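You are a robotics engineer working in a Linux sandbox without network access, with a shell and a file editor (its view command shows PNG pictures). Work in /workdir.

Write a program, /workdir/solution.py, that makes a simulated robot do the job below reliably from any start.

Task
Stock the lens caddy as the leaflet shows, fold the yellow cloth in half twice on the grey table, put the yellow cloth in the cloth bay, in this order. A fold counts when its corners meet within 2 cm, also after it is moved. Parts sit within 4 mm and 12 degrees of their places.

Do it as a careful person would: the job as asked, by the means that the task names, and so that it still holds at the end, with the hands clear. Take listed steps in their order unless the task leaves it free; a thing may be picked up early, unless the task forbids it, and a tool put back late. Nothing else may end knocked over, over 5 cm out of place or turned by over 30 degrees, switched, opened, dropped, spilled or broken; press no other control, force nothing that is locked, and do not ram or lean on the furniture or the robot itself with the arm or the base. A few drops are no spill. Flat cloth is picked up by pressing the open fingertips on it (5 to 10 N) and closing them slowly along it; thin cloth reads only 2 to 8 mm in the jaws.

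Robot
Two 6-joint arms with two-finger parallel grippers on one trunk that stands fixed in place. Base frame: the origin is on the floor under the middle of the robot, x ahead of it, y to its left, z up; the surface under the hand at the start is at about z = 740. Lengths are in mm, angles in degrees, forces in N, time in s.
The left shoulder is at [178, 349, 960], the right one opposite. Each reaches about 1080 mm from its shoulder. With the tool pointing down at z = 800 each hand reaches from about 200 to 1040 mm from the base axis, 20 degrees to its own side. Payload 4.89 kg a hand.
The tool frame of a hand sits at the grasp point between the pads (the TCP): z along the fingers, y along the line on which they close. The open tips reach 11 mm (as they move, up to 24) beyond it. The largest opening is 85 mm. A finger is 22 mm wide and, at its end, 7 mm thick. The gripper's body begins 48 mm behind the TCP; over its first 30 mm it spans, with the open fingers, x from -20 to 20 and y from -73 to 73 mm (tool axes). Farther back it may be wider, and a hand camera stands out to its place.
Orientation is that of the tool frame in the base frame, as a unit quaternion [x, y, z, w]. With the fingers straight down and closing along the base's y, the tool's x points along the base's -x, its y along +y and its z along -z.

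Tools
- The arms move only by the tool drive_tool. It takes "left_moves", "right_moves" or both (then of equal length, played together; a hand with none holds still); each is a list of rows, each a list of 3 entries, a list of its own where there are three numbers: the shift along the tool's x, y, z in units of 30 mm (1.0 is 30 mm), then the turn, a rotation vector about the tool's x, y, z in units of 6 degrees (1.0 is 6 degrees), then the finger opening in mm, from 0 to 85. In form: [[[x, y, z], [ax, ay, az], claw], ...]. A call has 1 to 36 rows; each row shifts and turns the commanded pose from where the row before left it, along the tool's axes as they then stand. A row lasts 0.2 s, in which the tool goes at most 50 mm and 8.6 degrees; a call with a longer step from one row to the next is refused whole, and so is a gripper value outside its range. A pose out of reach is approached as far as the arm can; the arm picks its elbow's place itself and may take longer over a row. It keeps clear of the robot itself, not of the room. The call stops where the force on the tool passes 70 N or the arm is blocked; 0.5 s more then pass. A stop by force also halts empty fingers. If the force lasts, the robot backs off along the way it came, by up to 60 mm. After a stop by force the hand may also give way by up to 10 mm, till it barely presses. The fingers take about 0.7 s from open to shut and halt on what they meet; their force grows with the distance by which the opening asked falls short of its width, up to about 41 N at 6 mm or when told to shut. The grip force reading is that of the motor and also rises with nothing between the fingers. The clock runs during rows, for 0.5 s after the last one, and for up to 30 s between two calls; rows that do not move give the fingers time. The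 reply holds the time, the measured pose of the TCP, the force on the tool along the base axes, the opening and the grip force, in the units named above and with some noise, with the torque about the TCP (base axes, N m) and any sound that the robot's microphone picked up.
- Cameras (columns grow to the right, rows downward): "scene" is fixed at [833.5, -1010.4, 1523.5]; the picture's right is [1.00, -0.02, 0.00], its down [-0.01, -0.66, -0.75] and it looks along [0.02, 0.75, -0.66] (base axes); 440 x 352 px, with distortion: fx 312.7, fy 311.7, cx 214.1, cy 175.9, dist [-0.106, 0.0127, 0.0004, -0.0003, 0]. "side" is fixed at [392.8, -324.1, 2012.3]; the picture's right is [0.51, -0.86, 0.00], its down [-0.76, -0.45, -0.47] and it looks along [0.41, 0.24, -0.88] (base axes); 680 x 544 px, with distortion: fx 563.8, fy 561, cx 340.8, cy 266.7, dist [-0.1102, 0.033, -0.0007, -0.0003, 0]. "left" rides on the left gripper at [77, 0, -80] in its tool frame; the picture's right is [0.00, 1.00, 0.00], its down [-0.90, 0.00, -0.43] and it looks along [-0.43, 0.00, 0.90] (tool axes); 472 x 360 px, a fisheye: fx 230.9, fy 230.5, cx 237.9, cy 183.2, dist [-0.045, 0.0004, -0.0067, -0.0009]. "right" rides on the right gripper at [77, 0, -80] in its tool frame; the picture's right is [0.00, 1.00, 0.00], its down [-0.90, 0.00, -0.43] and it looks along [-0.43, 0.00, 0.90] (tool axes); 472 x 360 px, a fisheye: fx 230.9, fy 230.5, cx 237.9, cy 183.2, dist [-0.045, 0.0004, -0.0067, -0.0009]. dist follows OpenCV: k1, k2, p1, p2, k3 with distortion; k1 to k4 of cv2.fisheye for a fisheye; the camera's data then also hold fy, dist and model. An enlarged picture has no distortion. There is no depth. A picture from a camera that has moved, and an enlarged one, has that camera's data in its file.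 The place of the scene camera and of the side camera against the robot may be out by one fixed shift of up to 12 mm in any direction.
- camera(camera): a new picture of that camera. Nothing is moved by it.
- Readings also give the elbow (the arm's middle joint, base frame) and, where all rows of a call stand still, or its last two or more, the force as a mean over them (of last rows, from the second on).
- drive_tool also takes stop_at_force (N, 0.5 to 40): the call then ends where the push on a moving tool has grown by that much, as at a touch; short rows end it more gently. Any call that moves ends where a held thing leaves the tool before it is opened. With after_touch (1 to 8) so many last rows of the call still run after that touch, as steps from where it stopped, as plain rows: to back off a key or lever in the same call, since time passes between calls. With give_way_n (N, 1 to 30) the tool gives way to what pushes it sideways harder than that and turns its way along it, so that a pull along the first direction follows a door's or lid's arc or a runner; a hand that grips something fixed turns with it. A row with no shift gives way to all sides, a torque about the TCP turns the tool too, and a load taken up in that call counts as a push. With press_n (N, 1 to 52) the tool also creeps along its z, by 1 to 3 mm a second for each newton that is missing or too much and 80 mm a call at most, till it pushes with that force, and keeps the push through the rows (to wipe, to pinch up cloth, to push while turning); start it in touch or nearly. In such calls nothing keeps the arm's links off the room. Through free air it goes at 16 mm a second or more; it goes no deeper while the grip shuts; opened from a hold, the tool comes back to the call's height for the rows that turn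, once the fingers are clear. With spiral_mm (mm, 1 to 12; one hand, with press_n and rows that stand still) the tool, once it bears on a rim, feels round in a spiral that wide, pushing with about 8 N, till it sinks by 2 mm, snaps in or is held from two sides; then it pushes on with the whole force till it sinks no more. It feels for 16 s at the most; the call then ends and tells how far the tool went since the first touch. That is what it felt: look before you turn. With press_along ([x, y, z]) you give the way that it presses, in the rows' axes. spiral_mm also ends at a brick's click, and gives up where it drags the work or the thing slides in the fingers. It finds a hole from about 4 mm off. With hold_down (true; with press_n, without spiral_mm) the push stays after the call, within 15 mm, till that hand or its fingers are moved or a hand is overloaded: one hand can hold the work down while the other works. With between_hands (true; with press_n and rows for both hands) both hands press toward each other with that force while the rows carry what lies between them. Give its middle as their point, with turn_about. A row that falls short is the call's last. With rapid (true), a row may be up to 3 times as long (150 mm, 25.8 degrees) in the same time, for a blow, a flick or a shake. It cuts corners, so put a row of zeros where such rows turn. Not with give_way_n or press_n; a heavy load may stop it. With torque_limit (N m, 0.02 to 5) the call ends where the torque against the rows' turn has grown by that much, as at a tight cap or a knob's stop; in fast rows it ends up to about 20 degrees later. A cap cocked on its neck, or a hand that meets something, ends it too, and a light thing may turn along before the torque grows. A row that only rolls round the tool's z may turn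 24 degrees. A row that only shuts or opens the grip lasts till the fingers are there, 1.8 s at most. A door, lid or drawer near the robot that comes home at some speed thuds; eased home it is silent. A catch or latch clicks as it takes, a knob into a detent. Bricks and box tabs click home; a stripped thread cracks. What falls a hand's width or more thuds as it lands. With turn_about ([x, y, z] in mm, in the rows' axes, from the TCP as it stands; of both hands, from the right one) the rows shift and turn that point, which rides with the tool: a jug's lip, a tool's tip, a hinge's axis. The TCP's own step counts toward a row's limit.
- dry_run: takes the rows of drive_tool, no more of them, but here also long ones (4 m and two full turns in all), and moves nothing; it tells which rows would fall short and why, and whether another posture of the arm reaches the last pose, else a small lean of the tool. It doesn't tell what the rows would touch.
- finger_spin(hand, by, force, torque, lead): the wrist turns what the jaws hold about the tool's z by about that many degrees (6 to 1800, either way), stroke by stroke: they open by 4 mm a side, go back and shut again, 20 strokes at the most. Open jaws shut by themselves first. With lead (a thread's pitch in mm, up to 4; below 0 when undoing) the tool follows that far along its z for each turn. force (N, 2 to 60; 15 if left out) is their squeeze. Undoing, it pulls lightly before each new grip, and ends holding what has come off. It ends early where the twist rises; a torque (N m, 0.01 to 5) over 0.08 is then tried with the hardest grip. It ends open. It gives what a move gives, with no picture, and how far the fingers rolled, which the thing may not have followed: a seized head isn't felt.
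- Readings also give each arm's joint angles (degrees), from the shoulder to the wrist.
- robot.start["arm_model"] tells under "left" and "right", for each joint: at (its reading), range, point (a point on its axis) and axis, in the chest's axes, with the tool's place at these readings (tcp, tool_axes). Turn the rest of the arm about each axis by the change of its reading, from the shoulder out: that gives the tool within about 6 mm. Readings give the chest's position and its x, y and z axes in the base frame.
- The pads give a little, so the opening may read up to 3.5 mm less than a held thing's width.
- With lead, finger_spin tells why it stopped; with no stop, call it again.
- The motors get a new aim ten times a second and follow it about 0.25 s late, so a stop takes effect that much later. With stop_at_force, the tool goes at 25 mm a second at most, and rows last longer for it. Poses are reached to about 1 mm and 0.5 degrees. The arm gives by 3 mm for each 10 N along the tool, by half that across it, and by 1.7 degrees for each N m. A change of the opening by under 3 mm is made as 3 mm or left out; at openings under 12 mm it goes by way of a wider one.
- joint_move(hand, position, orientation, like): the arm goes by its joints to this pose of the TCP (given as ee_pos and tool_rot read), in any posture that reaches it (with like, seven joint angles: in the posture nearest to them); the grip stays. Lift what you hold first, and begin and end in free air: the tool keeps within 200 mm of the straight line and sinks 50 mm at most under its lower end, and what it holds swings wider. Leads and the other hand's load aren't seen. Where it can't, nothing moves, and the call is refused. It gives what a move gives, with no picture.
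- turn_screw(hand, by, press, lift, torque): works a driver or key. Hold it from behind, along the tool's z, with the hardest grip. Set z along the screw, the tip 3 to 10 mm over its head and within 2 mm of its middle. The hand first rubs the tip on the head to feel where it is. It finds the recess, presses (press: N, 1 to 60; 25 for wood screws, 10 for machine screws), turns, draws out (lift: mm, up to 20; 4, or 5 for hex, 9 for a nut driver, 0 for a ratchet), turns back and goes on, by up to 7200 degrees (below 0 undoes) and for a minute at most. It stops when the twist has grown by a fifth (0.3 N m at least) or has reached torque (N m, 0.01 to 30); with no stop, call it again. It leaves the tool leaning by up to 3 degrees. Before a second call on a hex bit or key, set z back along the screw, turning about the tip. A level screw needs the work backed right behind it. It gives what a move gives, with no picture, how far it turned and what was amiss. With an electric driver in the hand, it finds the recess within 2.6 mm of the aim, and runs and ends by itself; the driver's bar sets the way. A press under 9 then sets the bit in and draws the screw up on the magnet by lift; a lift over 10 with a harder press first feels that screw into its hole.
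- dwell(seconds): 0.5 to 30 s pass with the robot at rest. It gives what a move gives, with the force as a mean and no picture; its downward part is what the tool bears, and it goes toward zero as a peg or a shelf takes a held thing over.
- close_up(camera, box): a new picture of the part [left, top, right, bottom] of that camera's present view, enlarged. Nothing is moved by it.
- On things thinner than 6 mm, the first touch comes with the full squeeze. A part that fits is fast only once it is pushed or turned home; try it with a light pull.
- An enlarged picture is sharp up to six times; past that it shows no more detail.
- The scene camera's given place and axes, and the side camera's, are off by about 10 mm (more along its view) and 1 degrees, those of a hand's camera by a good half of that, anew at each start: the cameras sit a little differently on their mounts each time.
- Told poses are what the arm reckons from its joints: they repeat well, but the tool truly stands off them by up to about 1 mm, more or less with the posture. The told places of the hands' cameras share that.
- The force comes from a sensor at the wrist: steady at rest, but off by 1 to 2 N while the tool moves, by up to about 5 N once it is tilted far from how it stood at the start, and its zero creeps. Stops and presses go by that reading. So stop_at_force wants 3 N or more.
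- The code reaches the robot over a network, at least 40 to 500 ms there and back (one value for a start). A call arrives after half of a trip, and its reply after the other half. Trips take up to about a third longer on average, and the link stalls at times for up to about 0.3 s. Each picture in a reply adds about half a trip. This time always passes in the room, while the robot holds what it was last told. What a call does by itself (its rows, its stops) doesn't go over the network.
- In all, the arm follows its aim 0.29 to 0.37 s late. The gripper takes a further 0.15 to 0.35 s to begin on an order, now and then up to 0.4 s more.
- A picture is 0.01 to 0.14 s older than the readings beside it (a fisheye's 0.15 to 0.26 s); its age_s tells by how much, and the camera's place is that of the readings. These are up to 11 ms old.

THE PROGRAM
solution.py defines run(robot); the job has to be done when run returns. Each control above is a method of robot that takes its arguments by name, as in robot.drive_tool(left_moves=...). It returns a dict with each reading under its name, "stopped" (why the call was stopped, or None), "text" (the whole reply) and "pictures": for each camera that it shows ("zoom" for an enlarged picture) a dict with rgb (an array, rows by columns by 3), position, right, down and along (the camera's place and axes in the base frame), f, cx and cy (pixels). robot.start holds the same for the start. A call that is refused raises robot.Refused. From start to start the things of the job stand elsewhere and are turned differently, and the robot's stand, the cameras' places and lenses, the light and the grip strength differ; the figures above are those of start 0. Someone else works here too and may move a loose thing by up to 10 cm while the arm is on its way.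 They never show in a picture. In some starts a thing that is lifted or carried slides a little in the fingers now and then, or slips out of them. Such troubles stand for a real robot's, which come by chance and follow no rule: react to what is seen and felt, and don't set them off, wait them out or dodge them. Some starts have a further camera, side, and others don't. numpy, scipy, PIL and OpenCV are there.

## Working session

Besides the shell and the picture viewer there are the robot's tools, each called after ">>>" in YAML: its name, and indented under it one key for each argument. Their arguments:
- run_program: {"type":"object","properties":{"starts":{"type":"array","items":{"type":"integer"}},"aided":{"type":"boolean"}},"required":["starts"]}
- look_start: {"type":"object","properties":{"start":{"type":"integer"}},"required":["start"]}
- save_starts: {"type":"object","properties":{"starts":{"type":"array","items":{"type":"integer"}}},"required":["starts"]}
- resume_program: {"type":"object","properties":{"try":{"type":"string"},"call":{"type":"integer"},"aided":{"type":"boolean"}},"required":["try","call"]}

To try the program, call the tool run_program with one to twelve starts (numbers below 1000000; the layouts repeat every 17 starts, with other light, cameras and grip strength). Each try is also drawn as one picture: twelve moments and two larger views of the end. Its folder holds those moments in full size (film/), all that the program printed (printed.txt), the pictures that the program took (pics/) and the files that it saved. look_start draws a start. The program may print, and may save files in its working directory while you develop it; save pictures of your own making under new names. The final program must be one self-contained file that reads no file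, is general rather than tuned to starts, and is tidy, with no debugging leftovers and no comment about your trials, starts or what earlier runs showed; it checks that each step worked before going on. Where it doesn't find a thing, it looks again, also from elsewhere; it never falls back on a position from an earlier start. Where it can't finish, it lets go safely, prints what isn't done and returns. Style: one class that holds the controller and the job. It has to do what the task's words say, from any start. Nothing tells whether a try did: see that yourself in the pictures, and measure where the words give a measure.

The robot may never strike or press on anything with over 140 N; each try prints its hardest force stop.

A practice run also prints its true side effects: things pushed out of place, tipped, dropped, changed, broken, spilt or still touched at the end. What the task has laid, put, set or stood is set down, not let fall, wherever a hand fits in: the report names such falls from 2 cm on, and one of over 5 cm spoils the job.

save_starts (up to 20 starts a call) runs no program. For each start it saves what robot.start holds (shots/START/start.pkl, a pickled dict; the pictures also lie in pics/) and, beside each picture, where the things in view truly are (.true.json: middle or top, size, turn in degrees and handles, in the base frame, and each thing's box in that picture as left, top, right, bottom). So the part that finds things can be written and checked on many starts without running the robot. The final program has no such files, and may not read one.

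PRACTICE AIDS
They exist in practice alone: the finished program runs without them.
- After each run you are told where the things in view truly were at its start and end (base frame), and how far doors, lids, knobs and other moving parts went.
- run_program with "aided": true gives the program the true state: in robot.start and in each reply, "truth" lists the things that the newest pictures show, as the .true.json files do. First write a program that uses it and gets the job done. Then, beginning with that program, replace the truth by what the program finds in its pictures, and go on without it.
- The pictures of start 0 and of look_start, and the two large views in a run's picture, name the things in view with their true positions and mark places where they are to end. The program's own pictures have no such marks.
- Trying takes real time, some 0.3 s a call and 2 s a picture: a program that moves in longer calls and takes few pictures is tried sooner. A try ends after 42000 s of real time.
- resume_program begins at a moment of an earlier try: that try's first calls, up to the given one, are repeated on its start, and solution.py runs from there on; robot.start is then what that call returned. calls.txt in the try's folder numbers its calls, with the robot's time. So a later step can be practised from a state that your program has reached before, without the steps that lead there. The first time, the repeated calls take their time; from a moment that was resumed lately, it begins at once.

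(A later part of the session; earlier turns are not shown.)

```bash
cd /workdir && cat src/80_job.py src/70_spread.py src/55_arms.py
```

```text
    # ----------------------------------------------------------------- the job

    def prepare(self):
        """Finds the table and the things on it, and how both hands' cameras sit."""
        self.find_table()
        self.find_things()
        for _ in range(2):
            self.park(WORKER)
            if self.calibrate(OTHER[WORKER]):
                break
            self.park(OTHER[WORKER])
            self.find_things()
        self.park(OTHER[WORKER])

    def stock_caddy(self):
        """Puts every part into its hole, in the leaflet's order."""
        for name in PARTS:
            if name not in self.stocked:
                self.stock(name)

    def check_stock(self):
        """Looks, from one side after another, whether every part has stayed in its hole, and puts back what hasn't."""
        self.check_room()
        missing = list(PARTS)
        for turn in (0, 90, -90):
            if missing and self.go_see(self.in_caddy(FOAM_MIDDLE) + 20 * UP, 290, turn, 0):
                picture = self.look(WORKER, self.foam_corners()[:, None] + [0 * UP, 80 * UP])
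                missing = [name for name in missing if not self.in_hole(name, picture)]
        self.note("doubtful", missing)
        for name in missing:
            if not self.check_seat(name):
                self.parts.pop(name, None)
        self.stock_caddy()

    def survey_room(self):
        """Brings the map of the table up to date; returns the place near which the cloth lies, or None."""
        pictures = self.overview("right")
        self.leaflet = self.spot_leaflet(pictures)
        self.map_room()
        points = self.spot_cloth(pictures)
        return np.median(points, 0) if len(points) else None

    def check_room(self):
        """Makes sure that the caddy still stands where it did."""
        self.park(OTHER[WORKER])
        if not self.check_caddy():
            self.find_things()
        self.map_room()

    def slack(self):
        """By what share the demands on the cloth are eased, as the steps that are left run out."""
        return np.interp(len(self.steps), [MOST_STEPS / 2, MOST_STEPS], [0, 0.6])

    def side_to_take(self, cloth):
        """The side by which the cloth can be folded or stowed as it lies now; None if it has to be laid out anew."""
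        sides = self.sides(cloth)
        if self.folds:
            fit = self.misfit(cloth) < 1 + self.slack() and not self.stowed
            return min((side for side in sides if fit and np.linalg.norm(side[0] - side[1]) < 0.75 * CLOTH), default=None,
                       key=lambda side: abs(self.heading(self.inward(cloth, side))) / 20 + (self.folds == 1) * self.curl(cloth, side))
        offered = self.steps[-1:] == [self.offer]
        flaws = np.array([self.flaw(cloth, side) for side in sides]) * [0.7 if offered else 1, 1.2, 1.2, 1.2]
        fit = flaws.min() < 1 + self.slack() and cloth["area"] > 0.65
        return sides[0 if flaws[0] < 1 else flaws.argmin()] if fit else None

    def next_step(self, cloth):
        """The step that the cloth is ready for, and the side that it concerns."""
        side, edge = self.side_to_take(cloth), self.table[0][0]
        if side is not None and self.steps[-1:] == [self.offer] and (side[:, 0] < edge).all():
            return self.stow if self.folds == 2 else self.fold, side
        if side is None or self.tries >= MOST_TRIES:
            return (self.shake_out,)
        return self.draw_in if cloth["outline"][:, 0].min() < edge + 2 else self.offer, side

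    def fold_and_stow(self):
        """Folds the cloth twice and puts it into the bay, laying it out anew whenever a step has turned out badly."""
        self.find_edge()
        near = self.survey_room()
        while len(self.steps) < MOST_STEPS and not self.dev_late():
            cloth = self.find_cloth(near)
            self.pairs("folds %d" % self.folds)
            self.stowed = self.ground(cloth["middle"]) > TABLE_Z
            if self.stowed and self.folds == 2 and self.in_bay(cloth) and self.misfit(cloth) < 1.25 + self.slack():
                return
            step, *side = self.next_step(cloth)
            self.steps.append(step)
            self.tries += 1
            self.note("STEP", step.__name__, len(self.steps), cloth["area"])
            self.dev_step(step)
            near = step(cloth, *side)
        raise self.Unfinished("the cloth could not be folded neatly")

    def clear_hands(self):
        """Sets down whatever the hands still hold, and draws them back."""
        if self.held:
            self.set_down()
        if self.pinched:
            self.unpinch(False)
        if self.clamped:
            self.give_up()
        self.assemble({})

    def undone(self):
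        """What is missing from the job."""
        missing = [f"the {name} is not in its hole" for name in PARTS if name not in self.stocked]
        missing += ["the cloth is not folded twice"] * (self.folds < 2)
        return missing + ["the cloth is not in its bay"] * (not self.stowed)

    def do(self):
        """Does the job as far as it can be done, and tells what is left."""
        for steps in ((self.prepare, self.stock_caddy, self.check_stock, self.fold_and_stow, self.check_stock),
                      (self.clear_hands,)):
            try:
                for step in steps:
                    step()
            except (self.Unfinished, self.robot.Refused) as trouble:
                print("Stopped:", trouble)
                self.note("UNFINISHED", trouble)
        print("Not done: " + "; ".join(self.undone()) if self.undone() else "The job is done.")

    # ------------------------------------------------------- spreading the cloth

    @staticmethod
    def footprint(*corners):
        """Points all over a shape that is symmetric about the x axis, from the corners of one half."""
        return np.array([[x, share * y, 0] for first, second in zip(corners, corners[1:])
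                         for x, y in np.linspace(first, second, 6) for share in np.linspace(-1, 1, 7)])

    def corner_holds(self, cloth, pairs):
        """Places by which the crumpled cloth could be taken up, one each or else two, and how much they promise."""
        corners = self.vertices(cloth)
        for corner in corners:
            corner["used"] = any(np.linalg.norm(place[:2] - corner["place"]) < 60 for place in self.released)
        holds = [(0.12 + 0.3 * corner["trust"] - abs(corner["angle"] - 70) / 600 - 0.3 * corner["used"], [corner["place"]])
                 for corner in corners]
        ends = [(corner, dict(place=end, trust=0.0, clean=0.0, used=False)) for corner in corners for end in corner["ends"]]
        for one, other in [*combinations(corners, 2), *ends] if pairs else ():
            span = np.linalg.norm(one["place"] - other["place"])
            straight = np.abs(self.mapped(cloth, "depth", np.linspace(one["place"], other["place"], 20))).max() < 16
            value = 0.2 * (one["trust"] + other["trust"]) + 0.15 * (one["clean"] + other["clean"])
            value += 0.25 * min(1.0, span / (CLOTH - 15)) - 0.6 * (one["used"] and other["used"])
            if span < 1.14 * CLOTH:
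                value += 0.3 * one["trust"] * other["trust"] + 0.12 * straight
            if span > 135:
                holds.append((value, [one["place"], other["place"]]))
        self.note("corners", *[(c["place"].astype(int).tolist(), int(c["angle"]), round(float(c["clean"]), 1), round(float(c["trust"]), 1), self.dev_trust(c)) for c in corners])
        return holds

    def edge_holds(self, cloth):
        """The sides of a roughly square cloth as holds. The near one can't be drawn in over the table's edge."""
        return [(2 - 0.15 * min(3.0, self.flaw(cloth, side)) - 0.9 * (rank == 0), list(side))
                for rank, side in enumerate(self.sides(cloth))]

    def plan_hold(self, cloth, places):
        """The cost of pinching these places, the poses, and the heading behind which the cloth trails."""
        middle = np.mean(places, 0)
        way = self.unit(middle - cloth["middle"][:2] + [12, 0])
        if len(places) == 1:
            choices = [{"right": places[0]}, {"left": places[0]}]
        else:
            line = self.unit(places[0] - places[1])
            way = way - (way @ line) * line
            choices = [dict(zip(HANDS, order)) for order in (places, places[::-1])
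                       if (order[0] - order[1]) @ [0, 1] > -0.3 * np.linalg.norm(order[0] - order[1])]
        plans = []
        for choice in choices:
            options = {hand: self.corner_options(hand, cloth, place, self.dev_splay * self.unit(middle - place) - way)
                       for hand, place in choice.items()}
            cost, poses = self.easiest(options, (0, HOVER), ARM_GAP + PINCH / 2)
            if len(choice) > 1:
                cost += abs(self.wrap(self.heading(choice["left"] - choice["right"]) - 100)) / 4
                cost += 40 * (self.wrap(self.heading(choice["left"] - choice["right"]) - self.heading(way)) < 0)
            plans.append((cost + 30 * ("right" not in choice), poses, self.heading(way)))
        return min(plans, key=lambda plan: plan[0])

    def off_line(self, heading, wanted):
        """How far the line from the right hand to the left would be from a wanted one, at this heading."""
        return abs(heading + self.wrap(90 * self.pinched["left"]["side"] + self.facing, 90) - self.facing - wanted)

    def lay_spread(self):
        """Lays the cloth that hangs between both hands, over the table's edge if they face that way."""
        span = self.hold()[1]
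        if self.pinched["left"]["side"] > 0:
            return self.lay_over_edge(np.interp(span, [200, 280], [235, 200]), span / 2 + 35, WORKPLACE)
        return self.lay(CLOTH, span / 2 + 25, lambda heading: self.off_line(heading, 90) / 1.5)

    def shake_out(self, cloth):
        """Takes the cloth up by its best corners and lays it out anew; returns the place near which it then lies."""
        # Small, and no larger than before two hands last laid it: it is doubled up and has to hang from one corner.
        doubled = cloth["area"] < min(0.45, self.last_area + 0.04) or self.folds == 2
        holds = self.corner_holds(cloth, not doubled) + (self.edge_holds(cloth) if cloth["area"] > 0.75 else [])
        holds = [(value + self.chance.normal(0, 0.04), places) for value, places in holds]
        self.folds = self.tries = 0
        best, poses = -np.inf, None
        for value, places in sorted(holds, key=lambda hold: -hold[0]):
            if value > best + 0.02:
                cost, *plan = self.plan_hold(cloth, places)
                self.note("hold", value, cost, *[place.round() for place in places])
                if value - cost / 400 > best:
                    best, (poses, heading), anchor = value - cost / 400, plan, np.mean(places, 0)
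        if poses is None:
            raise self.Unfinished("the cloth lies out of reach")
        laid = False
        if self.pinch(cloth, poses, heading, PINCH, anchor if len(poses) > 1 else None):
            middle, span = self.hold()
            self.cl("taken")
            over = np.r_[(middle[:2] + cloth["middle"][:2]) / 2, TABLE_Z + 1.2 * CLOTH]
            if len(poses) == 1:
                laid = (self.bring((over, heading, 0), step=30.0)
                        and self.lay(1.3 * CLOTH, 20, lambda heading: abs(self.wrap(heading + 90)) / 3))
            else:
                square = min(heading + np.arange(-180, 181, 5), key=lambda heading: self.off_line(heading, 90))
                laid = (self.bring((over - 100 * UP, heading, span), (over, square, span), step=30.0, rest=3)
                        and self.stretch(1.36 * CLOTH) and self.dev_hang()
                        and self.lay_spread())
        if not self.pinched:
            return cloth["middle"]
        self.note("laid", laid, *[self.width(hand) for hand in self.pinched])
        if laid:
            self.released, self.missed = [self.tips(hand) for hand in self.pinched], []
            self.last_area = cloth["area"] if len(poses) > 1 else 0.0
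        return self.unpinch(True) - self.turn(self.facing).apply([120 * laid, 0, 0])

    def rectangle(self, cloth):
        """The middle and the half sides, as vectors, of the least rectangle round the cloth; the short side first."""
        corners = cv2.boxPoints(cv2.minAreaRect(cloth["outline"].astype(np.float32))).astype(float)
        return corners.mean(0), *sorted([(corners[1] - corners[0]) / 2, (corners[2] - corners[1]) / 2], key=np.linalg.norm)

    def sides(self, cloth):
        """The sides between the cloth's four outermost points, the nearest first; each has its left end first."""
        _, short, long = (self.unit(way) for way in self.rectangle(cloth))
        reach = cloth["outline"] @ np.array([short - long, short + long, long - short, -long - short]).T
        corners = np.array([cloth["outline"][far > far.max() - 1.5].mean(0) for far in reach.T])
        sides = [side[np.argsort(-side[:, 1])] for side in np.stack([corners, np.roll(corners, 1, 0)], 1)]
        return sorted(sides, key=lambda side: side[:, 0].mean())

    def inward(self, cloth, side):
        """The way that leads from a side straight into the cloth."""
        way = self.unit(side[0] - side[1])[::-1] * [1, -1]
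        return way * np.sign(way @ (cloth["middle"][:2] - side[0]))

    @staticmethod
    def bluntness(points, corner, ways):
        """By how many mm the points near a corner fall short of the square one that they span along two outward ways."""
        reach = points[np.linalg.norm(points - corner, axis=1) < 45] @ np.transpose(ways)
        return reach.max(0).sum() - reach.sum(1).max()

    def flaw(self, cloth, side):
        """How unlike a flat edge of the cloth, with both corners out, a side is. Up to 1 it will do."""
        line, inward = np.linspace(*side, 41), self.inward(cloth, side)
        band = line[3:-3, None] + np.arange(7, 25, 2)[:, None] * inward
        raised = self.mapped(cloth, "height", band) - np.percentile(cloth["height"][cloth["depth"] > 10], 20)
        blunt = max(self.bluntness(cloth["outline"], corner, [-inward, self.unit(corner - line[20])]) for corner in side)
        flaws = (abs(np.linalg.norm(side[0] - side[1]) - 0.985 * CLOTH) / 11, blunt / 14, np.percentile(raised, 80) / 5.5,
                 np.abs(self.mapped(cloth, "depth", line)).max() / 14, np.percentile(self.mapped(cloth, "rough", band), 95) / 0.025)
        self.dev_side(side, flaws)
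        return max(flaws)

    def curl(self, cloth, side):
        """How high the folded cloth stands at that end of a side where its own corners lie."""
        corner = side[np.argmax(side @ self.turn(self.open_heading).apply(AROUND[0])[:2])]
        near = np.linalg.norm(cloth["grid"][..., :2] - corner, axis=-1) < 18
        return np.median(cloth["height"][near & (cloth["depth"] > 0)])

    # -------------------------------------------------------- both arms at once

    def limbs(self, hand, pose):
        """Balls, as x, y, z and radius, that fill a hand and its arm at a pose."""
        rotation = self.attitude(pose)
        along = rotation.apply(UP)
        wrist = pose[:3] - WRIST_BACK * along
        aside = self.turn(self.bearing(hand, wrist)).apply([0.0, 1.0, 0.0])
        link = wrist - WRIST_AHEAD * self.unit(np.cross(along, aside))
        forearm = link + SIDE[hand] * WRIST_ASIDE * aside
        back = self.shoulder[hand] - forearm
        rise = self.unit(np.cross(aside, back)) * np.sqrt(max(0.0, ARM_SPAN ** 2 - back @ back))
        elbow, inboard = forearm + 0.47 * back + 0.5 * rise, -SIDE[hand] * WRIST_ASIDE * aside
        balls = [np.c_[pose[:3] + rotation.apply(HAND_BALLS[:, :3]), HAND_BALLS[:, 3]]]
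        for start, end, radius in ((wrist + 60 * along, wrist - 15 * along, 58), (link, forearm, 58),
                                   (forearm, elbow, 52), (elbow, elbow + inboard, 66),
                                   (elbow + inboard, self.shoulder[hand] + inboard, 60)):
            balls.append(np.c_[np.linspace(start, end, 7), np.full(7, radius)])
        return np.vstack(balls)

    @staticmethod
    def apart(some, others):
        """The least distance between two sets of balls."""
        distances = np.linalg.norm(some[:, None, :3] - others[:, :3], axis=-1)
        return (distances - some[:, None, 3] - others[:, 3]).min(initial=1000.0)

    def tips_at(self, place, yaw, pitch=0.0, roll=0.0):
        """The pose that has the shut fingers' tips at a place."""
        pose = np.array([0, 0, 0, yaw, pitch, roll], float)
        pose[:3] = place - self.attitude(pose).apply(self.tip_length(0) * UP)
        return pose

    def tips(self, hand):
        pose = self.pose(hand)
        return pose[:3] + self.attitude(pose).apply(self.tip_length(0) * UP)

    def allowed(self, hand, options, rises):
        """Of the options, each a cost and a pose, those that clear the room at these rises; the cheapest first."""
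        for cost, pose in sorted(options, key=lambda option: option[0]):
            if all(self.fits(hand, self.raised(pose, rise), 5, PINCH) for rise in rises):
                balls = self.limbs(hand, pose)
                over = balls[2:][balls[2:, 0] + balls[2:, 3] > self.table[0][0]]
                if self.apart(balls, self.clutter) > 2 and (over[:, 2] - over[:, 3] > TABLE_Z).all():
                    yield cost, pose, balls

    def easiest(self, options, rises=(0,), gap=ARM_GAP):
        """The least cost at which each hand takes one of its options clear of the other, and the poses."""
        streams = [self.allowed(hand, options[hand], rises) for hand in options]
        found = [[] for _ in options]
        for count in (1, 8, 60):
            found = [some + list(islice(stream, count)) for some, stream in zip(found, streams)]
            for choice in sorted(product(*found), key=lambda choice: sum(option[0] for option in choice)):
                if len(choice) < 2 or self.apart(choice[0][2], choice[1][2]) > gap:
                    return sum(option[0] for option in choice), {hand: one[1] for hand, one in zip(options, choice)}
        return np.inf, None
```

```bash
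cd /workdir && for s in 76 77 83; do echo "== $s"; grep -E 'STEP|tab |fold [0-9]|clamped|free corners|GIVE|NO FACE' runs/047_start$s/log.txt | cut -c1-200 | awk 'NR<=48'; done
```

```text
== 76
 1311  515.6 c289  STEP shake_out 1 0.25
 1705  583.7 c316  STEP shake_out 2 0.62
 2208  639.7 c343  STEP offer 3 0.97
 2309  663.3 c359  STEP fold 4 0.95
 2313  665.3 c360  fold 4.00 [[-16.1,79.7],[-16.8,-162.0]] [-90.0,-0.0,42.0] [90.0,-0.0,-38.0]
 2374  692.5 c372  STEP draw_in 5 0.95
 2460  715.5 c388  STEP offer 6 0.99
 2537  738.2 c404  STEP fold 7 0.97
 2540  740.2 c405  fold 4.00 [[-14.5,81.7],[-16.8,-163.9]] [-90.0,-0.0,42.0] [90.0,-0.0,-38.0]
 2597  766.9 c417  STEP draw_in 8 0.97
 2667  789.7 c433  STEP shake_out 9 0.99
 2969  856.8 c460  STEP offer 10 1.00
 3018  879.9 c476  STEP fold 11 0.99
 3021  881.9 c477  fold 4.00 [[-18.9,81.0],[-17.1,-165.5]] [-90.0,-0.0,42.0] [90.0,-0.0,-38.0]
 3069  909.0 c489  STEP draw_in 12 0.99
 3168  931.8 c505  STEP offer 13 1.00
 3282  954.6 c521  STEP fold 14 1.00
 3287  956.8 c522  fold 4.00 [[-17.5,83.9],[-16.0,-165.2]] [-90.0,-0.0,42.0] [90.0,-0.0,-38.0]
 3362  983.3 c534  STEP draw_in 15 1.00
 3454 1005.4 c550  STEP shake_out 16 1.00
 3861 1064.6 c576  STEP shake_out 17 0.20
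 4150 1110.4 c598  STEP shake_out 18 0.44
 4444 1160.4 c620  STEP shake_out 19 0.44
 4972 1228.2 c647  STEP shake_out 20 0.76
 5436 1294.9 c674  STEP shake_out 21 0.80
 5875 1363.8 c701  STEP offer 22 0.91
 5955 1386.8 c717  STEP fold 23 0.90
 5959 1388.9 c718  fold 4.00 [[-18.5,82.7],[-19.2,-164.8]] [-90.0,-0.0,42.0] [90.0,-0.0,-38.0]
 6030 1416.1 c730  STEP draw_in 24 0.90
 6107 1438.1 c746  STEP offer 25 0.90
 6188 1459.7 c762  STEP fold 26 0.91
 6192 1461.8 c763  fold 4.00 [[-16.6,84.6],[-18.8,-164.7]] [-90.0,-0.0,42.0] [90.0,-0.0,-38.0]
 6250 1488.4 c775  STEP draw_in 27 0.90
 6318 1510.3 c791  STEP shake_out 28 0.90
== 77
 1329  515.3 c296  STEP shake_out 1 0.26
 1826  584.4 c323  STEP shake_out 2 0.46
 2332  644.5 c350  STEP draw_in 3 0.94
 2405  666.5 c366  STEP offer 4 0.93
 2481  689.2 c382  STEP fold 5 0.96
 2484  691.2 c383  fold 31.00 [[-9.1,-93.3],[-18.8,-338.3]] [-96.7,7.4,42.4] [78.5,-16.5,-35.7]
 2547  719.4 c395  STEP draw_in 6 0.96
 2616  741.2 c411  STEP offer 7 0.93
 2682  763.3 c427  STEP fold 8 0.96
 2686  765.4 c428  fold 49.67 [[-14.7,-100.1],[-15.2,-344.6]] [-101.5,16.5,35.7] [70.4,-23.2,-42.1]
 2747  793.5 c440  STEP shake_out 9 0.96
 2919  843.7 c464  STEP draw_in 10 0.95
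 2966  865.1 c480  STEP offer 11 0.94
 3012  887.3 c496  STEP fold 12 0.96
 3014  889.2 c497  fold 49.67 [[-13.8,-99.7],[-13.1,-344.9]] [-101.5,16.5,35.7] [70.4,-23.2,-42.1]
 3035  902.2 c503  tab left 13.12 -0.71 -98.53 [437.9,-99.7] [438.1,-96.0,742.0] L 14.40
 3036  902.2 c504  tab right 10.28 13.32 -343.03 [438.7,-344.9] [447.7,-341.8,742.0] L 16.29
 3078  913.2 c508  clamped 0 left 1.60 44.50 [3.1, 1.1, 1.7] right 1.60 43.90 [-0.1, -1.2, 1.1]
 3204  924.5 c512  free corners 0 blunt [6.8,7.1,0.1,-10.9] shifts [[-1.9,8.9],[-10.9,9.1]] err [[-2.2,0.6,1.0]] [[-1.1,-1.1,1.0]]
 3265  929.4 c515  free corners 0 blunt [3.8,6.3,1.0,-8.7] shifts [[-2.9,1.0],[0.3,-0.3]] err [[-1.4,0.7,1.0]] [[-0.4,-0.8,1.0]]
 3318  933.1 c518  free corners 0 blunt [3.8,6.2,1.9,-8.9] shifts [[-3.0,0.9],[0.1,-0.0]] err [[-1.4,-0.2,1.0]] [[0.5,-0.8,1.0]]
 3423  955.9 c530  STEP offer 13 0.52
 3538  984.0 c546  STEP fold 14 0.52
 3541  985.7 c547  fold 30.67 [[-16.0,-100.1],[-16.2,-222.4]] [-101.5,16.5,35.7] [90.0,-0.0,-38.0]
 3616 1014.1 c559  STEP draw_in 15 0.52
 3730 1035.6 c575  STEP offer 16 0.52
 3831 1060.7 c591  STEP fold 17 0.52
 3835 1062.3 c592  fold 30.67 [[-17.9,-100.2],[-15.0,-221.8]] [-101.5,16.5,35.7] [90.0,-0.0,-38.0]
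 3911 1089.9 c604  STEP draw_in 18 0.52
 4007 1111.3 c620  STEP shake_out 19 0.52
 4475 1176.8 c647  STEP shake_out 20 0.51
 5025 1243.4 c674  STEP shake_out 21 0.36
 5388 1293.3 c696  STEP shake_out 22 0.35
 5860 1359.8 c723  STEP shake_out 23 0.58
 6190 1417.7 c750  STEP offer 24 0.96
 6266 1440.1 c766  STEP fold 25 0.95
 6269 1442.2 c767  fold 31.00 [[-17.8,-99.1],[-8.0,-338.2]] [-96.7,7.4,42.4] [78.5,-16.5,-35.7]
 6297 1454.5 c773  tab left 19.12 -2.26 -98.03 [434.0,-99.1] [431.2,-95.0,742.0] L 20.59
 6298 1454.5 c774  tab right 14.69 -16.80 -340.66 [443.8,-338.2] [430.9,-344.1,742.0] L 24.86
 6355 1465.5 c778  clamped 0 left 1.60 43.50 [1.3, 0.8, 1.6] right 1.60 11.50 [-0.1, -1.4, 0.8]
 6487 1476.7 c782  free corners 0 blunt [8.5,17.9,5.0,3.2] shifts [[-1.3,-6.5],[12.2,-0.8]] err [[2.0,3.5,11.0]] [[4.2,5.5,11.0]]
 6487 1476.7 c782  GIVE UP 1.60 1.60
== 83
 1251  508.8 c260  STEP shake_out 1 0.27
 1717  584.3 c287  STEP shake_out 2 0.48
 2205  647.2 c314  STEP offer 3 0.98
 2308  672.1 c330  STEP fold 4 0.96
 2312  674.5 c331  fold 0.00 [[-8.9,-159.4],[-18.4,-401.9]] [-90.0,-0.0,42.0] [90.0,0.0,-42.0]
 2373  703.9 c343  STEP draw_in 5 0.96
 2450  728.5 c359  STEP offer 6 0.98
 2525  753.5 c375  STEP fold 7 0.98
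 2529  755.8 c376  fold 0.00 [[-9.3,-159.4],[-18.0,-404.7]] [-90.0,-0.0,42.0] [90.0,-0.0,-42.0]
 2588  784.7 c388  STEP draw_in 8 0.98
 2660  809.5 c404  STEP shake_out 9 0.99
 2973  881.4 c431  STEP offer 10 0.90
 3026  908.3 c448  STEP fold 11 0.94
 3029  910.8 c449  fold 0.00 [[-9.0,-153.6],[-18.4,-401.0]] [-90.0,-0.0,42.0] [90.0,0.0,-42.0]
 3083  940.0 c461  STEP draw_in 12 0.94
 3175  964.8 c477  STEP offer 13 0.91
 3273  989.5 c493  STEP fold 14 0.95
 3278  992.0 c494  fold 0.00 [[-9.5,-154.2],[-17.3,-404.5]] [-90.0,-0.0,42.0] [90.0,0.0,-42.0]
 3353 1020.7 c506  STEP draw_in 15 0.95
 3442 1045.4 c522  STEP shake_out 16 0.92
 3910 1117.5 c549  STEP offer 17 0.98
 4020 1143.0 c565  STEP fold 18 0.97
 4025 1145.4 c566  fold 0.00 [[-13.5,-159.0],[-16.1,-400.9]] [-90.0,-0.0,42.0] [90.0,-0.0,-42.0]
 4095 1175.0 c578  STEP draw_in 19 0.97
 4167 1199.7 c594  STEP offer 20 0.99
 4248 1224.8 c610  STEP fold 21 0.98
 4252 1227.2 c611  fold 0.00 [[-13.3,-161.4],[-14.3,-405.1]] [-90.0,-0.0,42.0] [90.0,-0.0,-42.0]
 4315 1255.9 c623  STEP draw_in 22 0.98
 4437 1280.8 c639  STEP shake_out 23 0.99
 4930 1353.6 c666  STEP offer 24 1.01
 5019 1378.6 c682  STEP fold 25 0.99
 5024 1381.1 c683  fold 0.00 [[-15.6,-156.3],[-13.4,-404.0]] [-90.0,0.0,42.0] [90.0,-0.0,-42.0]
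 5055 1393.6 c689  tab left 16.52 -4.56 -154.08 [536.0,-156.3] [532.1,-150.4,742.0] L 18.78
 5057 1393.6 c690  tab right 14.94 -6.88 -406.69 [538.2,-404.0] [533.1,-411.8,742.0] L 18.38
 5111 1406.1 c694  clamped 0 left 1.70 32.70 [0.1, 1.2, 3.2] right 1.70 32.50 [0.0, -0.9, 3.0]
 5277 1417.7 c698  free corners 0 blunt [7.2,2.2,8.3,0.1] shifts [[9.1,-3.1],[6.1,5.3]] err [[-1.5,2.2,1.0]] [[0.9,-1.6,3.0]]
 5341 1422.8 c701  free corners 0 blunt [4.7,2.1,7.2,-6.9] shifts [[-0.2,1.2],[2.1,0.1]] err [[-1.3,1.0,1.0]] [[-1.2,-1.6,3.0]]
 5399 1427.2 c704  free corners 0 blunt [4.5,5.5,7.5,-8.6] shifts [[-2.2,0.6],[0.4,0.9]] err [[-0.1,0.4,1.0]] [[-1.6,-2.5,4.0]]
 5509 1452.0 c716  STEP offer 26 0.52
 5662 1481.9 c732  STEP fold 27 0.52
 5666 1484.0 c733  fold 8.67 [[-18.2,-221.7],[-16.0,-342.6]] [-96.7,7.4,42.4] [96.7,7.4,-42.4]
 5737 1515.4 c745  STEP draw_in 28 0.52
 5849 1539.8 c761  STEP offer 29 0.52
 5952 1568.0 c777  STEP fold 30 0.52
 5956 1570.2 c778  fold 8.67 [[-16.6,-220.3],[-16.9,-340.7]] [-96.7,7.4,42.4] [96.7,7.4,-42.4]
 6029 1600.5 c790  STEP draw_in 31 0.52
 6134 1625.2 c806  STEP shake_out 32 0.52
 6542 1698.4 c833  STEP offer 33 1.00
```

```bash
cd /workdir && cat src/65_cloth_hands.py | sed -n 1,230p; grep -n "" runs/047_start76/log.txt | sed -n '/STEP fold 4/,/STEP draw_in 5/p' | cut -c1-250
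```

```text
    # -------------------------------------------------------- handling the cloth

    def pinch_options(self, place, yaw, opening, cost=0.0):
        """Costs and poses at which the open fingertips stand on both sides of a place, at any pitch."""
        options, place = [], np.r_[place[:2], self.ground(place)]
        for pitch in range(-40, 41, 8):
            pose = np.array([0, 0, 0, yaw, pitch, 0], float)
            touch = [np.clip(pitch / 2, -7, 7), 0, self.tip_length(opening) + 1.5]
            pose[:3] = place - self.attitude(pose).apply(touch)
            options.append((cost + abs(pitch) / 6 + pitch ** 2 / 150, pose))
        return options

    def ridge_options(self, hand, place, inward, opening):
        """Pinches that raise a ridge along a way into the cloth, with the camera outside it if that can be."""
        yaws = self.wrap(self.heading(inward) + np.array([0, 180]), self.bearing(hand, place))
        return [option for yaw, cost in zip(yaws, (0, 12)) for option in self.pinch_options(place, yaw, opening, cost)]

    def corner_options(self, hand, cloth, place, inward):
        """Pinches, at every yaw, as near to a place on the outline as can be; best with their ridge along a way inward.

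        Both fingertips have to stand on the cloth unless it is bunched up between them.
        """
        spots = self.plane(place - 70, place + 70, 2.0, 0).reshape(-1, 3)
        spots = spots[(self.mapped(cloth, "depth", spots) > 7) & (spots[:, 0] > self.table[0][0] + 22)]
        bunched = self.mapped(cloth, "height", spots) > 9
        costs = np.linalg.norm(spots[:, :2] - place, axis=1) / 2
        costs += 0.7 * np.maximum(0, 14 - self.mapped(cloth, "depth", spots))
        costs += sum(25 * (np.linalg.norm(spots[:, :2] - miss[:2], axis=1) < 26) for miss in self.missed)
        low = self.clutter[self.clutter[:, 2] < TABLE_Z + CADDY_TOP]
        costs += 3 * np.maximum(0, 36 - np.linalg.norm(spots[:, None, :2] - low[:, :2], axis=-1).min(1))
        options = []
        for askew in range(-180, 180, 15) if len(spots) else ():
            yaw = self.wrap(self.heading(inward) + askew, self.bearing(hand, place))
            pads = self.turn(yaw).apply([[0, PINCH / 2 + 3, 0], [0, -PINCH / 2 - 3, 0]])
            short = np.maximum(0, 7 - self.mapped(cloth, "depth", spots[:, None] + pads).min(1))
            total = costs + np.where(short < 3.5, 0.7 * short, np.where(bunched, 6.0, 100.0))
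            cost = total.min() + 9 * np.sin(np.radians(askew)) ** 2 + abs(askew) / 30 + 4 * (askew != 0)
            options += self.pinch_options(spots[total.argmin()], yaw, PINCH, cost) if total.min() < 100 else []
        return options

    def unshifted(self, hand, cloth):
        """Whether a hand's camera shows the cloth where it was mapped."""
        picture = self.look(hand)
        grid = self.plane(self.tips(hand) - 90, self.tips(hand) + 90, 3.0, TABLE_Z + 3)
        yellow, shown = self.share([picture], [self.coloured(picture, "yellow")], grid)
        depth = self.mapped(cloth, "depth", grid)
        blur = np.percentile(cloth["height"][cloth["depth"] > 5], 95)
        inside, outside = (shown > 0) & (depth > 8 + blur / 2), (shown > 0) & (depth < -12 - 1.5 * blur)
        wrong = np.sum(inside & (yellow < 0.5)) + np.sum(outside & (yellow > 0.5))
        self.note("unshifted", hand, wrong, inside.sum(), picture=picture if wrong > 20 else None)
        return wrong < 40 + 0.12 * inside.sum()

    def outside(self, hand, pose, middle, rise):
        """The pose raised, and drawn away from the middle between the hands as far as there is room."""
        away = np.r_[(pose[:2] - middle[:2]) / max(50.0, np.linalg.norm(pose[:2] - middle[:2])), 0, 0, 0, 0]
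        options = [(-by, self.raised(pose, rise) + by * away) for by in (40, 20)]
        return next(self.allowed(hand, options, (0,)), (0, self.raised(pose, rise)))[1]

    def pinch(self, cloth, poses, heading, opening, anchor=None):
        """Pinches the cloth up with one hand or both, to draw it off along a heading; tells whether they hold it.

        While the jaws shut, the fingertips on the side of the anchor, a place, stand still.
        """
        across = self.turn(heading).apply([0, 1, 0])
        middle = np.mean([pose[:3] for pose in poses.values()], 0)
        self.opening.update({hand: opening for hand in poses})
        if not (self.assemble({hand: self.outside(hand, pose, middle, HOVER) for hand, pose in poses.items()})
                and not self.move({hand: [self.raised(pose, 45)] for hand, pose in poses.items()}, step=25.0, rest=2)
                and all(self.unshifted(hand, cloth) for hand in poses)):
            return False
        self.move({hand: [self.raised(pose, 20)] for hand, pose in poses.items()}, step=15.0)
        self.move({hand: [self.raised(pose, 2)] for hand, pose in poses.items()}, step=5.0, stop_at_force=5)
        self.facing = heading
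        for hand, pose in poses.items():
            inward = 0 * UP if anchor is None else self.unit(np.r_[anchor[:2] - self.tips(hand)[:2], 0])
            self.pinched[hand] = dict(side=np.sign((pose[:3] - middle) @ across), twist=pose[3] - heading, pitch=pose[4],
                                      slide=self.turn(-pose[3]).apply(inward) * [0, 1, 0])
        self.gather(np.r_[opening, opening, np.arange(opening - 5, 0, -5), 0, 0, 0], 7)
        self.note("pinched", *[x for hand in poses for x in (hand, self.pose(hand), self.pose(hand)[:3] - poses[hand][:3], self.width(hand))])
        self.move({hand: [self.raised(self.pose(hand), 15)] for hand in poses}, step=8.0)
        self.missed += [pose[:3] for hand, pose in poses.items() if not self.grips(hand)]
        return self.holds_cloth()

    def gather(self, openings, press):
        """Takes the jaws through these openings with their tips pressed on the cloth, each hand along its slide."""
        rows = {}
        for hand, grip in self.pinched.items():
            pose = self.pose(hand)
            way = self.attitude(pose).inv().apply(self.turn(pose[3]).apply(grip["slide"]))
            changes = np.diff(openings, prepend=self.opening[hand])
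            rows[hand] = [[(-way * change / 60).tolist(), [0, 0, 0], float(opening)]
                          for opening, change in zip(openings, changes)]
            self.opening[hand] = float(openings[-1])
        self.drive(rows, press_n=press)

    def grips(self, hand):
        return self.width(hand) > 0.6

    def holds_cloth(self):
        return all(self.grips(hand) for hand in self.pinched or self.clamped)

    def hold(self):
        """The middle between the pinching fingertips, and their span."""
        tips = np.array([self.tips(hand) for hand in self.pinched])
        return tips.mean(0), np.linalg.norm(tips[0] - tips[-1])

    def stance(self, middle, heading, span, grips=None):
        """The cost and the poses, leaning as little as they may, of holding the cloth in this way."""
        options = {}
        for hand, grip in (grips or self.pinched).items():
            place = middle + self.turn(heading).apply([0, grip["side"] * span / 2, 0])
            wanted = heading + grip["twist"]
            yaw = np.clip(wanted, *(self.bearing(hand, place) + np.array([-145, 145])))
            sideways = 1.5 if place[2] > TABLE_Z + 35 else 6.0
            options[hand] = [(np.hypot(pitch - grip["pitch"], sideways * roll) / 3 + abs(wanted - yaw),
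                              self.tips_at(place, yaw, pitch, roll)) for pitch, roll in LEANS if sideways * abs(roll) < 150]
        return self.easiest(options)

    @staticmethod
    def stages(stations):
        """The stations after the first, with more between them; closest together where things on the table are near."""
        stages = []
        for first, second in zip(stations, stations[1:]):
            apart = 55 if min(first[2], second[2]) < TABLE_Z + CARRY else 170
            count = 1 + int(max(abs(second[3] - first[3]) / 25, np.linalg.norm(second[:3] - first[:3]) / apart))
            stages += list(np.linspace(first, second, count + 1)[1:])
        return stages

    def bring(self, *stations, **options):
        """Carries the pinched cloth through stations of middle, heading and span; tells whether it got there."""
        middle, span = self.hold()
        stages = self.stages([np.r_[station] for station in ((middle, self.facing, span), *stations)])
        ways = [self.stance(at[:3], *at[3:])[1] for at in stages]
        if None in ways:
            self.note("NO STANCE", stations)
            return False
        stopped = self.move({hand: [way[hand] for way in ways] for hand in self.pinched}, **options)
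        self.facing = stages[-1][3] + np.mean([self.pose(hand)[3] - ways[-1][hand][3] for hand in self.pinched]) * bool(stopped)
        return not stopped and self.holds_cloth()

    def stretch(self, most):
        """Draws the hands apart till the cloth between them is taut, and eases off a little."""
        middle, span = self.hold()
        poses = self.stance(middle, self.facing, most)[1]
        if poses is not None:
            self.move({hand: [pose] for hand, pose in poses.items()}, step=2.5, stop_at_force=3.5)
        middle, span = self.hold()
        self.note("stretched", span, self.now["left_force"], self.now["right_force"], self.width("left"), self.width("right"))
        return self.holds_cloth() and self.bring((middle, self.facing, span - 8), step=10.0, rest=2)

    def plan_lay(self, footprint, path, ends, headings, aim):
        """The stations along which the hanging cloth is laid on a free part of the table, or None.

        The footprint and the path, as steps ahead and up, are given from where the hands' middle
        ends, with x along their heading. It ends at one of the ends, best with the cloth near the aim;
        headings rates each heading.
        """
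        plans, span = [], self.hold()[1]
        for heading, awkward in headings.items():
            turn = self.turn(heading)
            room = self.leeway(ends[:, None] + turn.apply(footprint)).min(1)
            reach = np.linalg.norm(ends + turn.apply(footprint.mean(0)) - aim, axis=1)
            costs = 2 * np.maximum(0, 25 - room) + reach / 10 + awkward
            plans += [(costs[index], ends[index], heading) for index in np.argsort(costs)[:1 + 10 // len(headings)]]
        best = np.inf, None
        for cost, end, heading in sorted(plans, key=lambda plan: plan[0])[:10]:
            way = self.turn(heading).apply([1, 0, 0])
            stations = [(end + ahead * way + up * UP, heading, span) for ahead, up in path]
            if cost < best[0]:
                cost += sum(self.stance(*station)[0] for station in (*stations[:2], stations[-1])) / 3
                best = min(best, (cost, stations), key=lambda plan: plan[0])
        self.note("lay plan", best[0], best[1] and best[1][-1])
        return best[1]

    def lay(self, depth, half_width, awkward):
        """Lays the cloth, which hangs this deep, out by drawing it along the table; tells whether that went as planned."""
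        footprint = self.footprint((25, half_width), (-235, max(half_width, 85)), (-depth - DRAG, 20))
        path = [(-depth - DRAG, depth + 15), (-DRAG - 20, 35), (0, LOW)]
        ends = self.plane(self.table[0], self.table[1], 12.0, TABLE_Z).reshape(-1, 3)
        headings = {heading: awkward(heading) for heading in self.wrap(np.arange(0, 360, 15), self.facing)}
        stations = self.plan_lay(footprint, path, ends, headings, WORKPLACE)
        return (stations is not None and self.bring(stations[0], step=30.0, rest=6)
                and self.bring(*stations[1:], step=22.0, rest=2))

    def lay_over_edge(self, length, half_width, aim):
        """Lets the cloth hang down before the table and draws it in over the edge, which opens its hems.

        Tells whether that went as planned.
        """
        reach = length + 25
        footprint = self.footprint((20, half_width), (-length, half_width))
        path = [(-reach - 70, length + 40), (-reach - 55, 40), (-reach, 26), (-45, 22), (0, LOW)]
        ends = self.plane(self.table[0] + [reach, 0], [self.table[0][0] + reach + 1, self.table[1][1]], 20.0, TABLE_Z)[0]
        stations = self.plan_lay(footprint, path, ends, {self.wrap(0.0, self.facing): 0}, aim)
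        return (stations is not None and self.bring(stations[0], step=30.0, rest=3)
                and self.bring(*stations[1:], step=22.0, rest=2))

    def unpinch(self, smooth):
        """Sets the pinched cloth down, lowering it first if it still hangs, and lifts the hands off it.

        To smooth it, the fingertips press on it while they part, and come off it gently, as it is stretched then.
        Returns the place near which it lies.
        """
        (middle, span), hands = self.hold(), list(self.pinched)
        if middle[2] > self.ground(middle) + 30:
            places = self.plane(self.table[0], self.table[1], 20.0, TABLE_Z).reshape(-1, 3)
            place = places[np.argmax(np.minimum(self.leeway(places), 150) - np.linalg.norm(places - WORKPLACE, axis=1) / 5)]
            self.note("LOWERING", middle, place)
            self.bring((np.r_[place[:2], max(middle[2], TRAVEL_Z)], self.facing, span), step=25.0)
            self.bring((place + 18 * UP, self.facing, span), step=25.0)
        middle = self.hold()[0]
        if smooth:
            self.move({hand: [self.raised(self.pose(hand), self.ground(middle) + 4 - self.tips(hand)[2])] for hand in hands},
                      step=5.0, stop_at_force=4)
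            self.cl("touch")
            self.gather(np.r_[0, 0, 0, np.linspace(12, PINCH + 15, 9), PINCH + 15, PINCH + 15], 6)
            self.move({hand: [self.raised(self.pose(hand), 4)] for hand in hands}, step=0.6)
        else:
            self.jaws({hand: 30.0 for hand in hands}, 5)
        self.cl("opened")
        self.pinched = {}
        self.move({hand: [self.raised(self.pose(hand), 40)] for hand in hands}, step=10.0)
        self.move({hand: [self.outside(hand, self.pose(hand), middle, HOVER - 40)] for hand in hands}, step=25.0)
        return middle

226: 2309  663.3 c359  STEP fold 4 0.95
227: 2313  665.3 c360  SAVED
228: 2313  665.3 c360  fold 4.00 [[-16.1,79.7],[-16.8,-162.0]] [-90.0,-0.0,42.0] [90.0,-0.0,-38.0]
229: 2339  677.1 c364 n084 unshifted left 423 1120
230: 2374  692.5 c372  CL STATE [[662, 116, 750], [435, 84, 734], [433, -164, 736], [682, -131, 742]] 755.00 0.91 sides [248.0,230.0,248.0,251.0] diag [362.0,328.0]
231: 2374  692.5 c372  PAIRS folds 0 ab 229 cd 251 | ad 247 bc 248 | ac 361 bd 327
232: 2374  692.5 c372  SIDE [[435.9,80.2],[435.0,-161.8]] [0.4,0.3,0.5,0.6,0.7] true [3.9,2.9]
233: 2374  692.5 c372  SIDE [[665.1,116.4],[435.9,80.2]] [1.3,0.5,1.2,0.7,0.3] true [3.1,3.9]
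234: 2374  692.5 c372  SIDE [[679.6,-130.1],[435.0,-161.8]] [0.0,0.5,0.4,0.3,0.2] true [2.6,2.9]
235: 2374  692.5 c372  SIDE [[665.1,116.4],[679.6,-130.1]] [0.1,0.5,0.1,0.3,0.2] true [3.1,2.6]
236: 2374  692.5 c372  STEP draw_in 5 0.95
```

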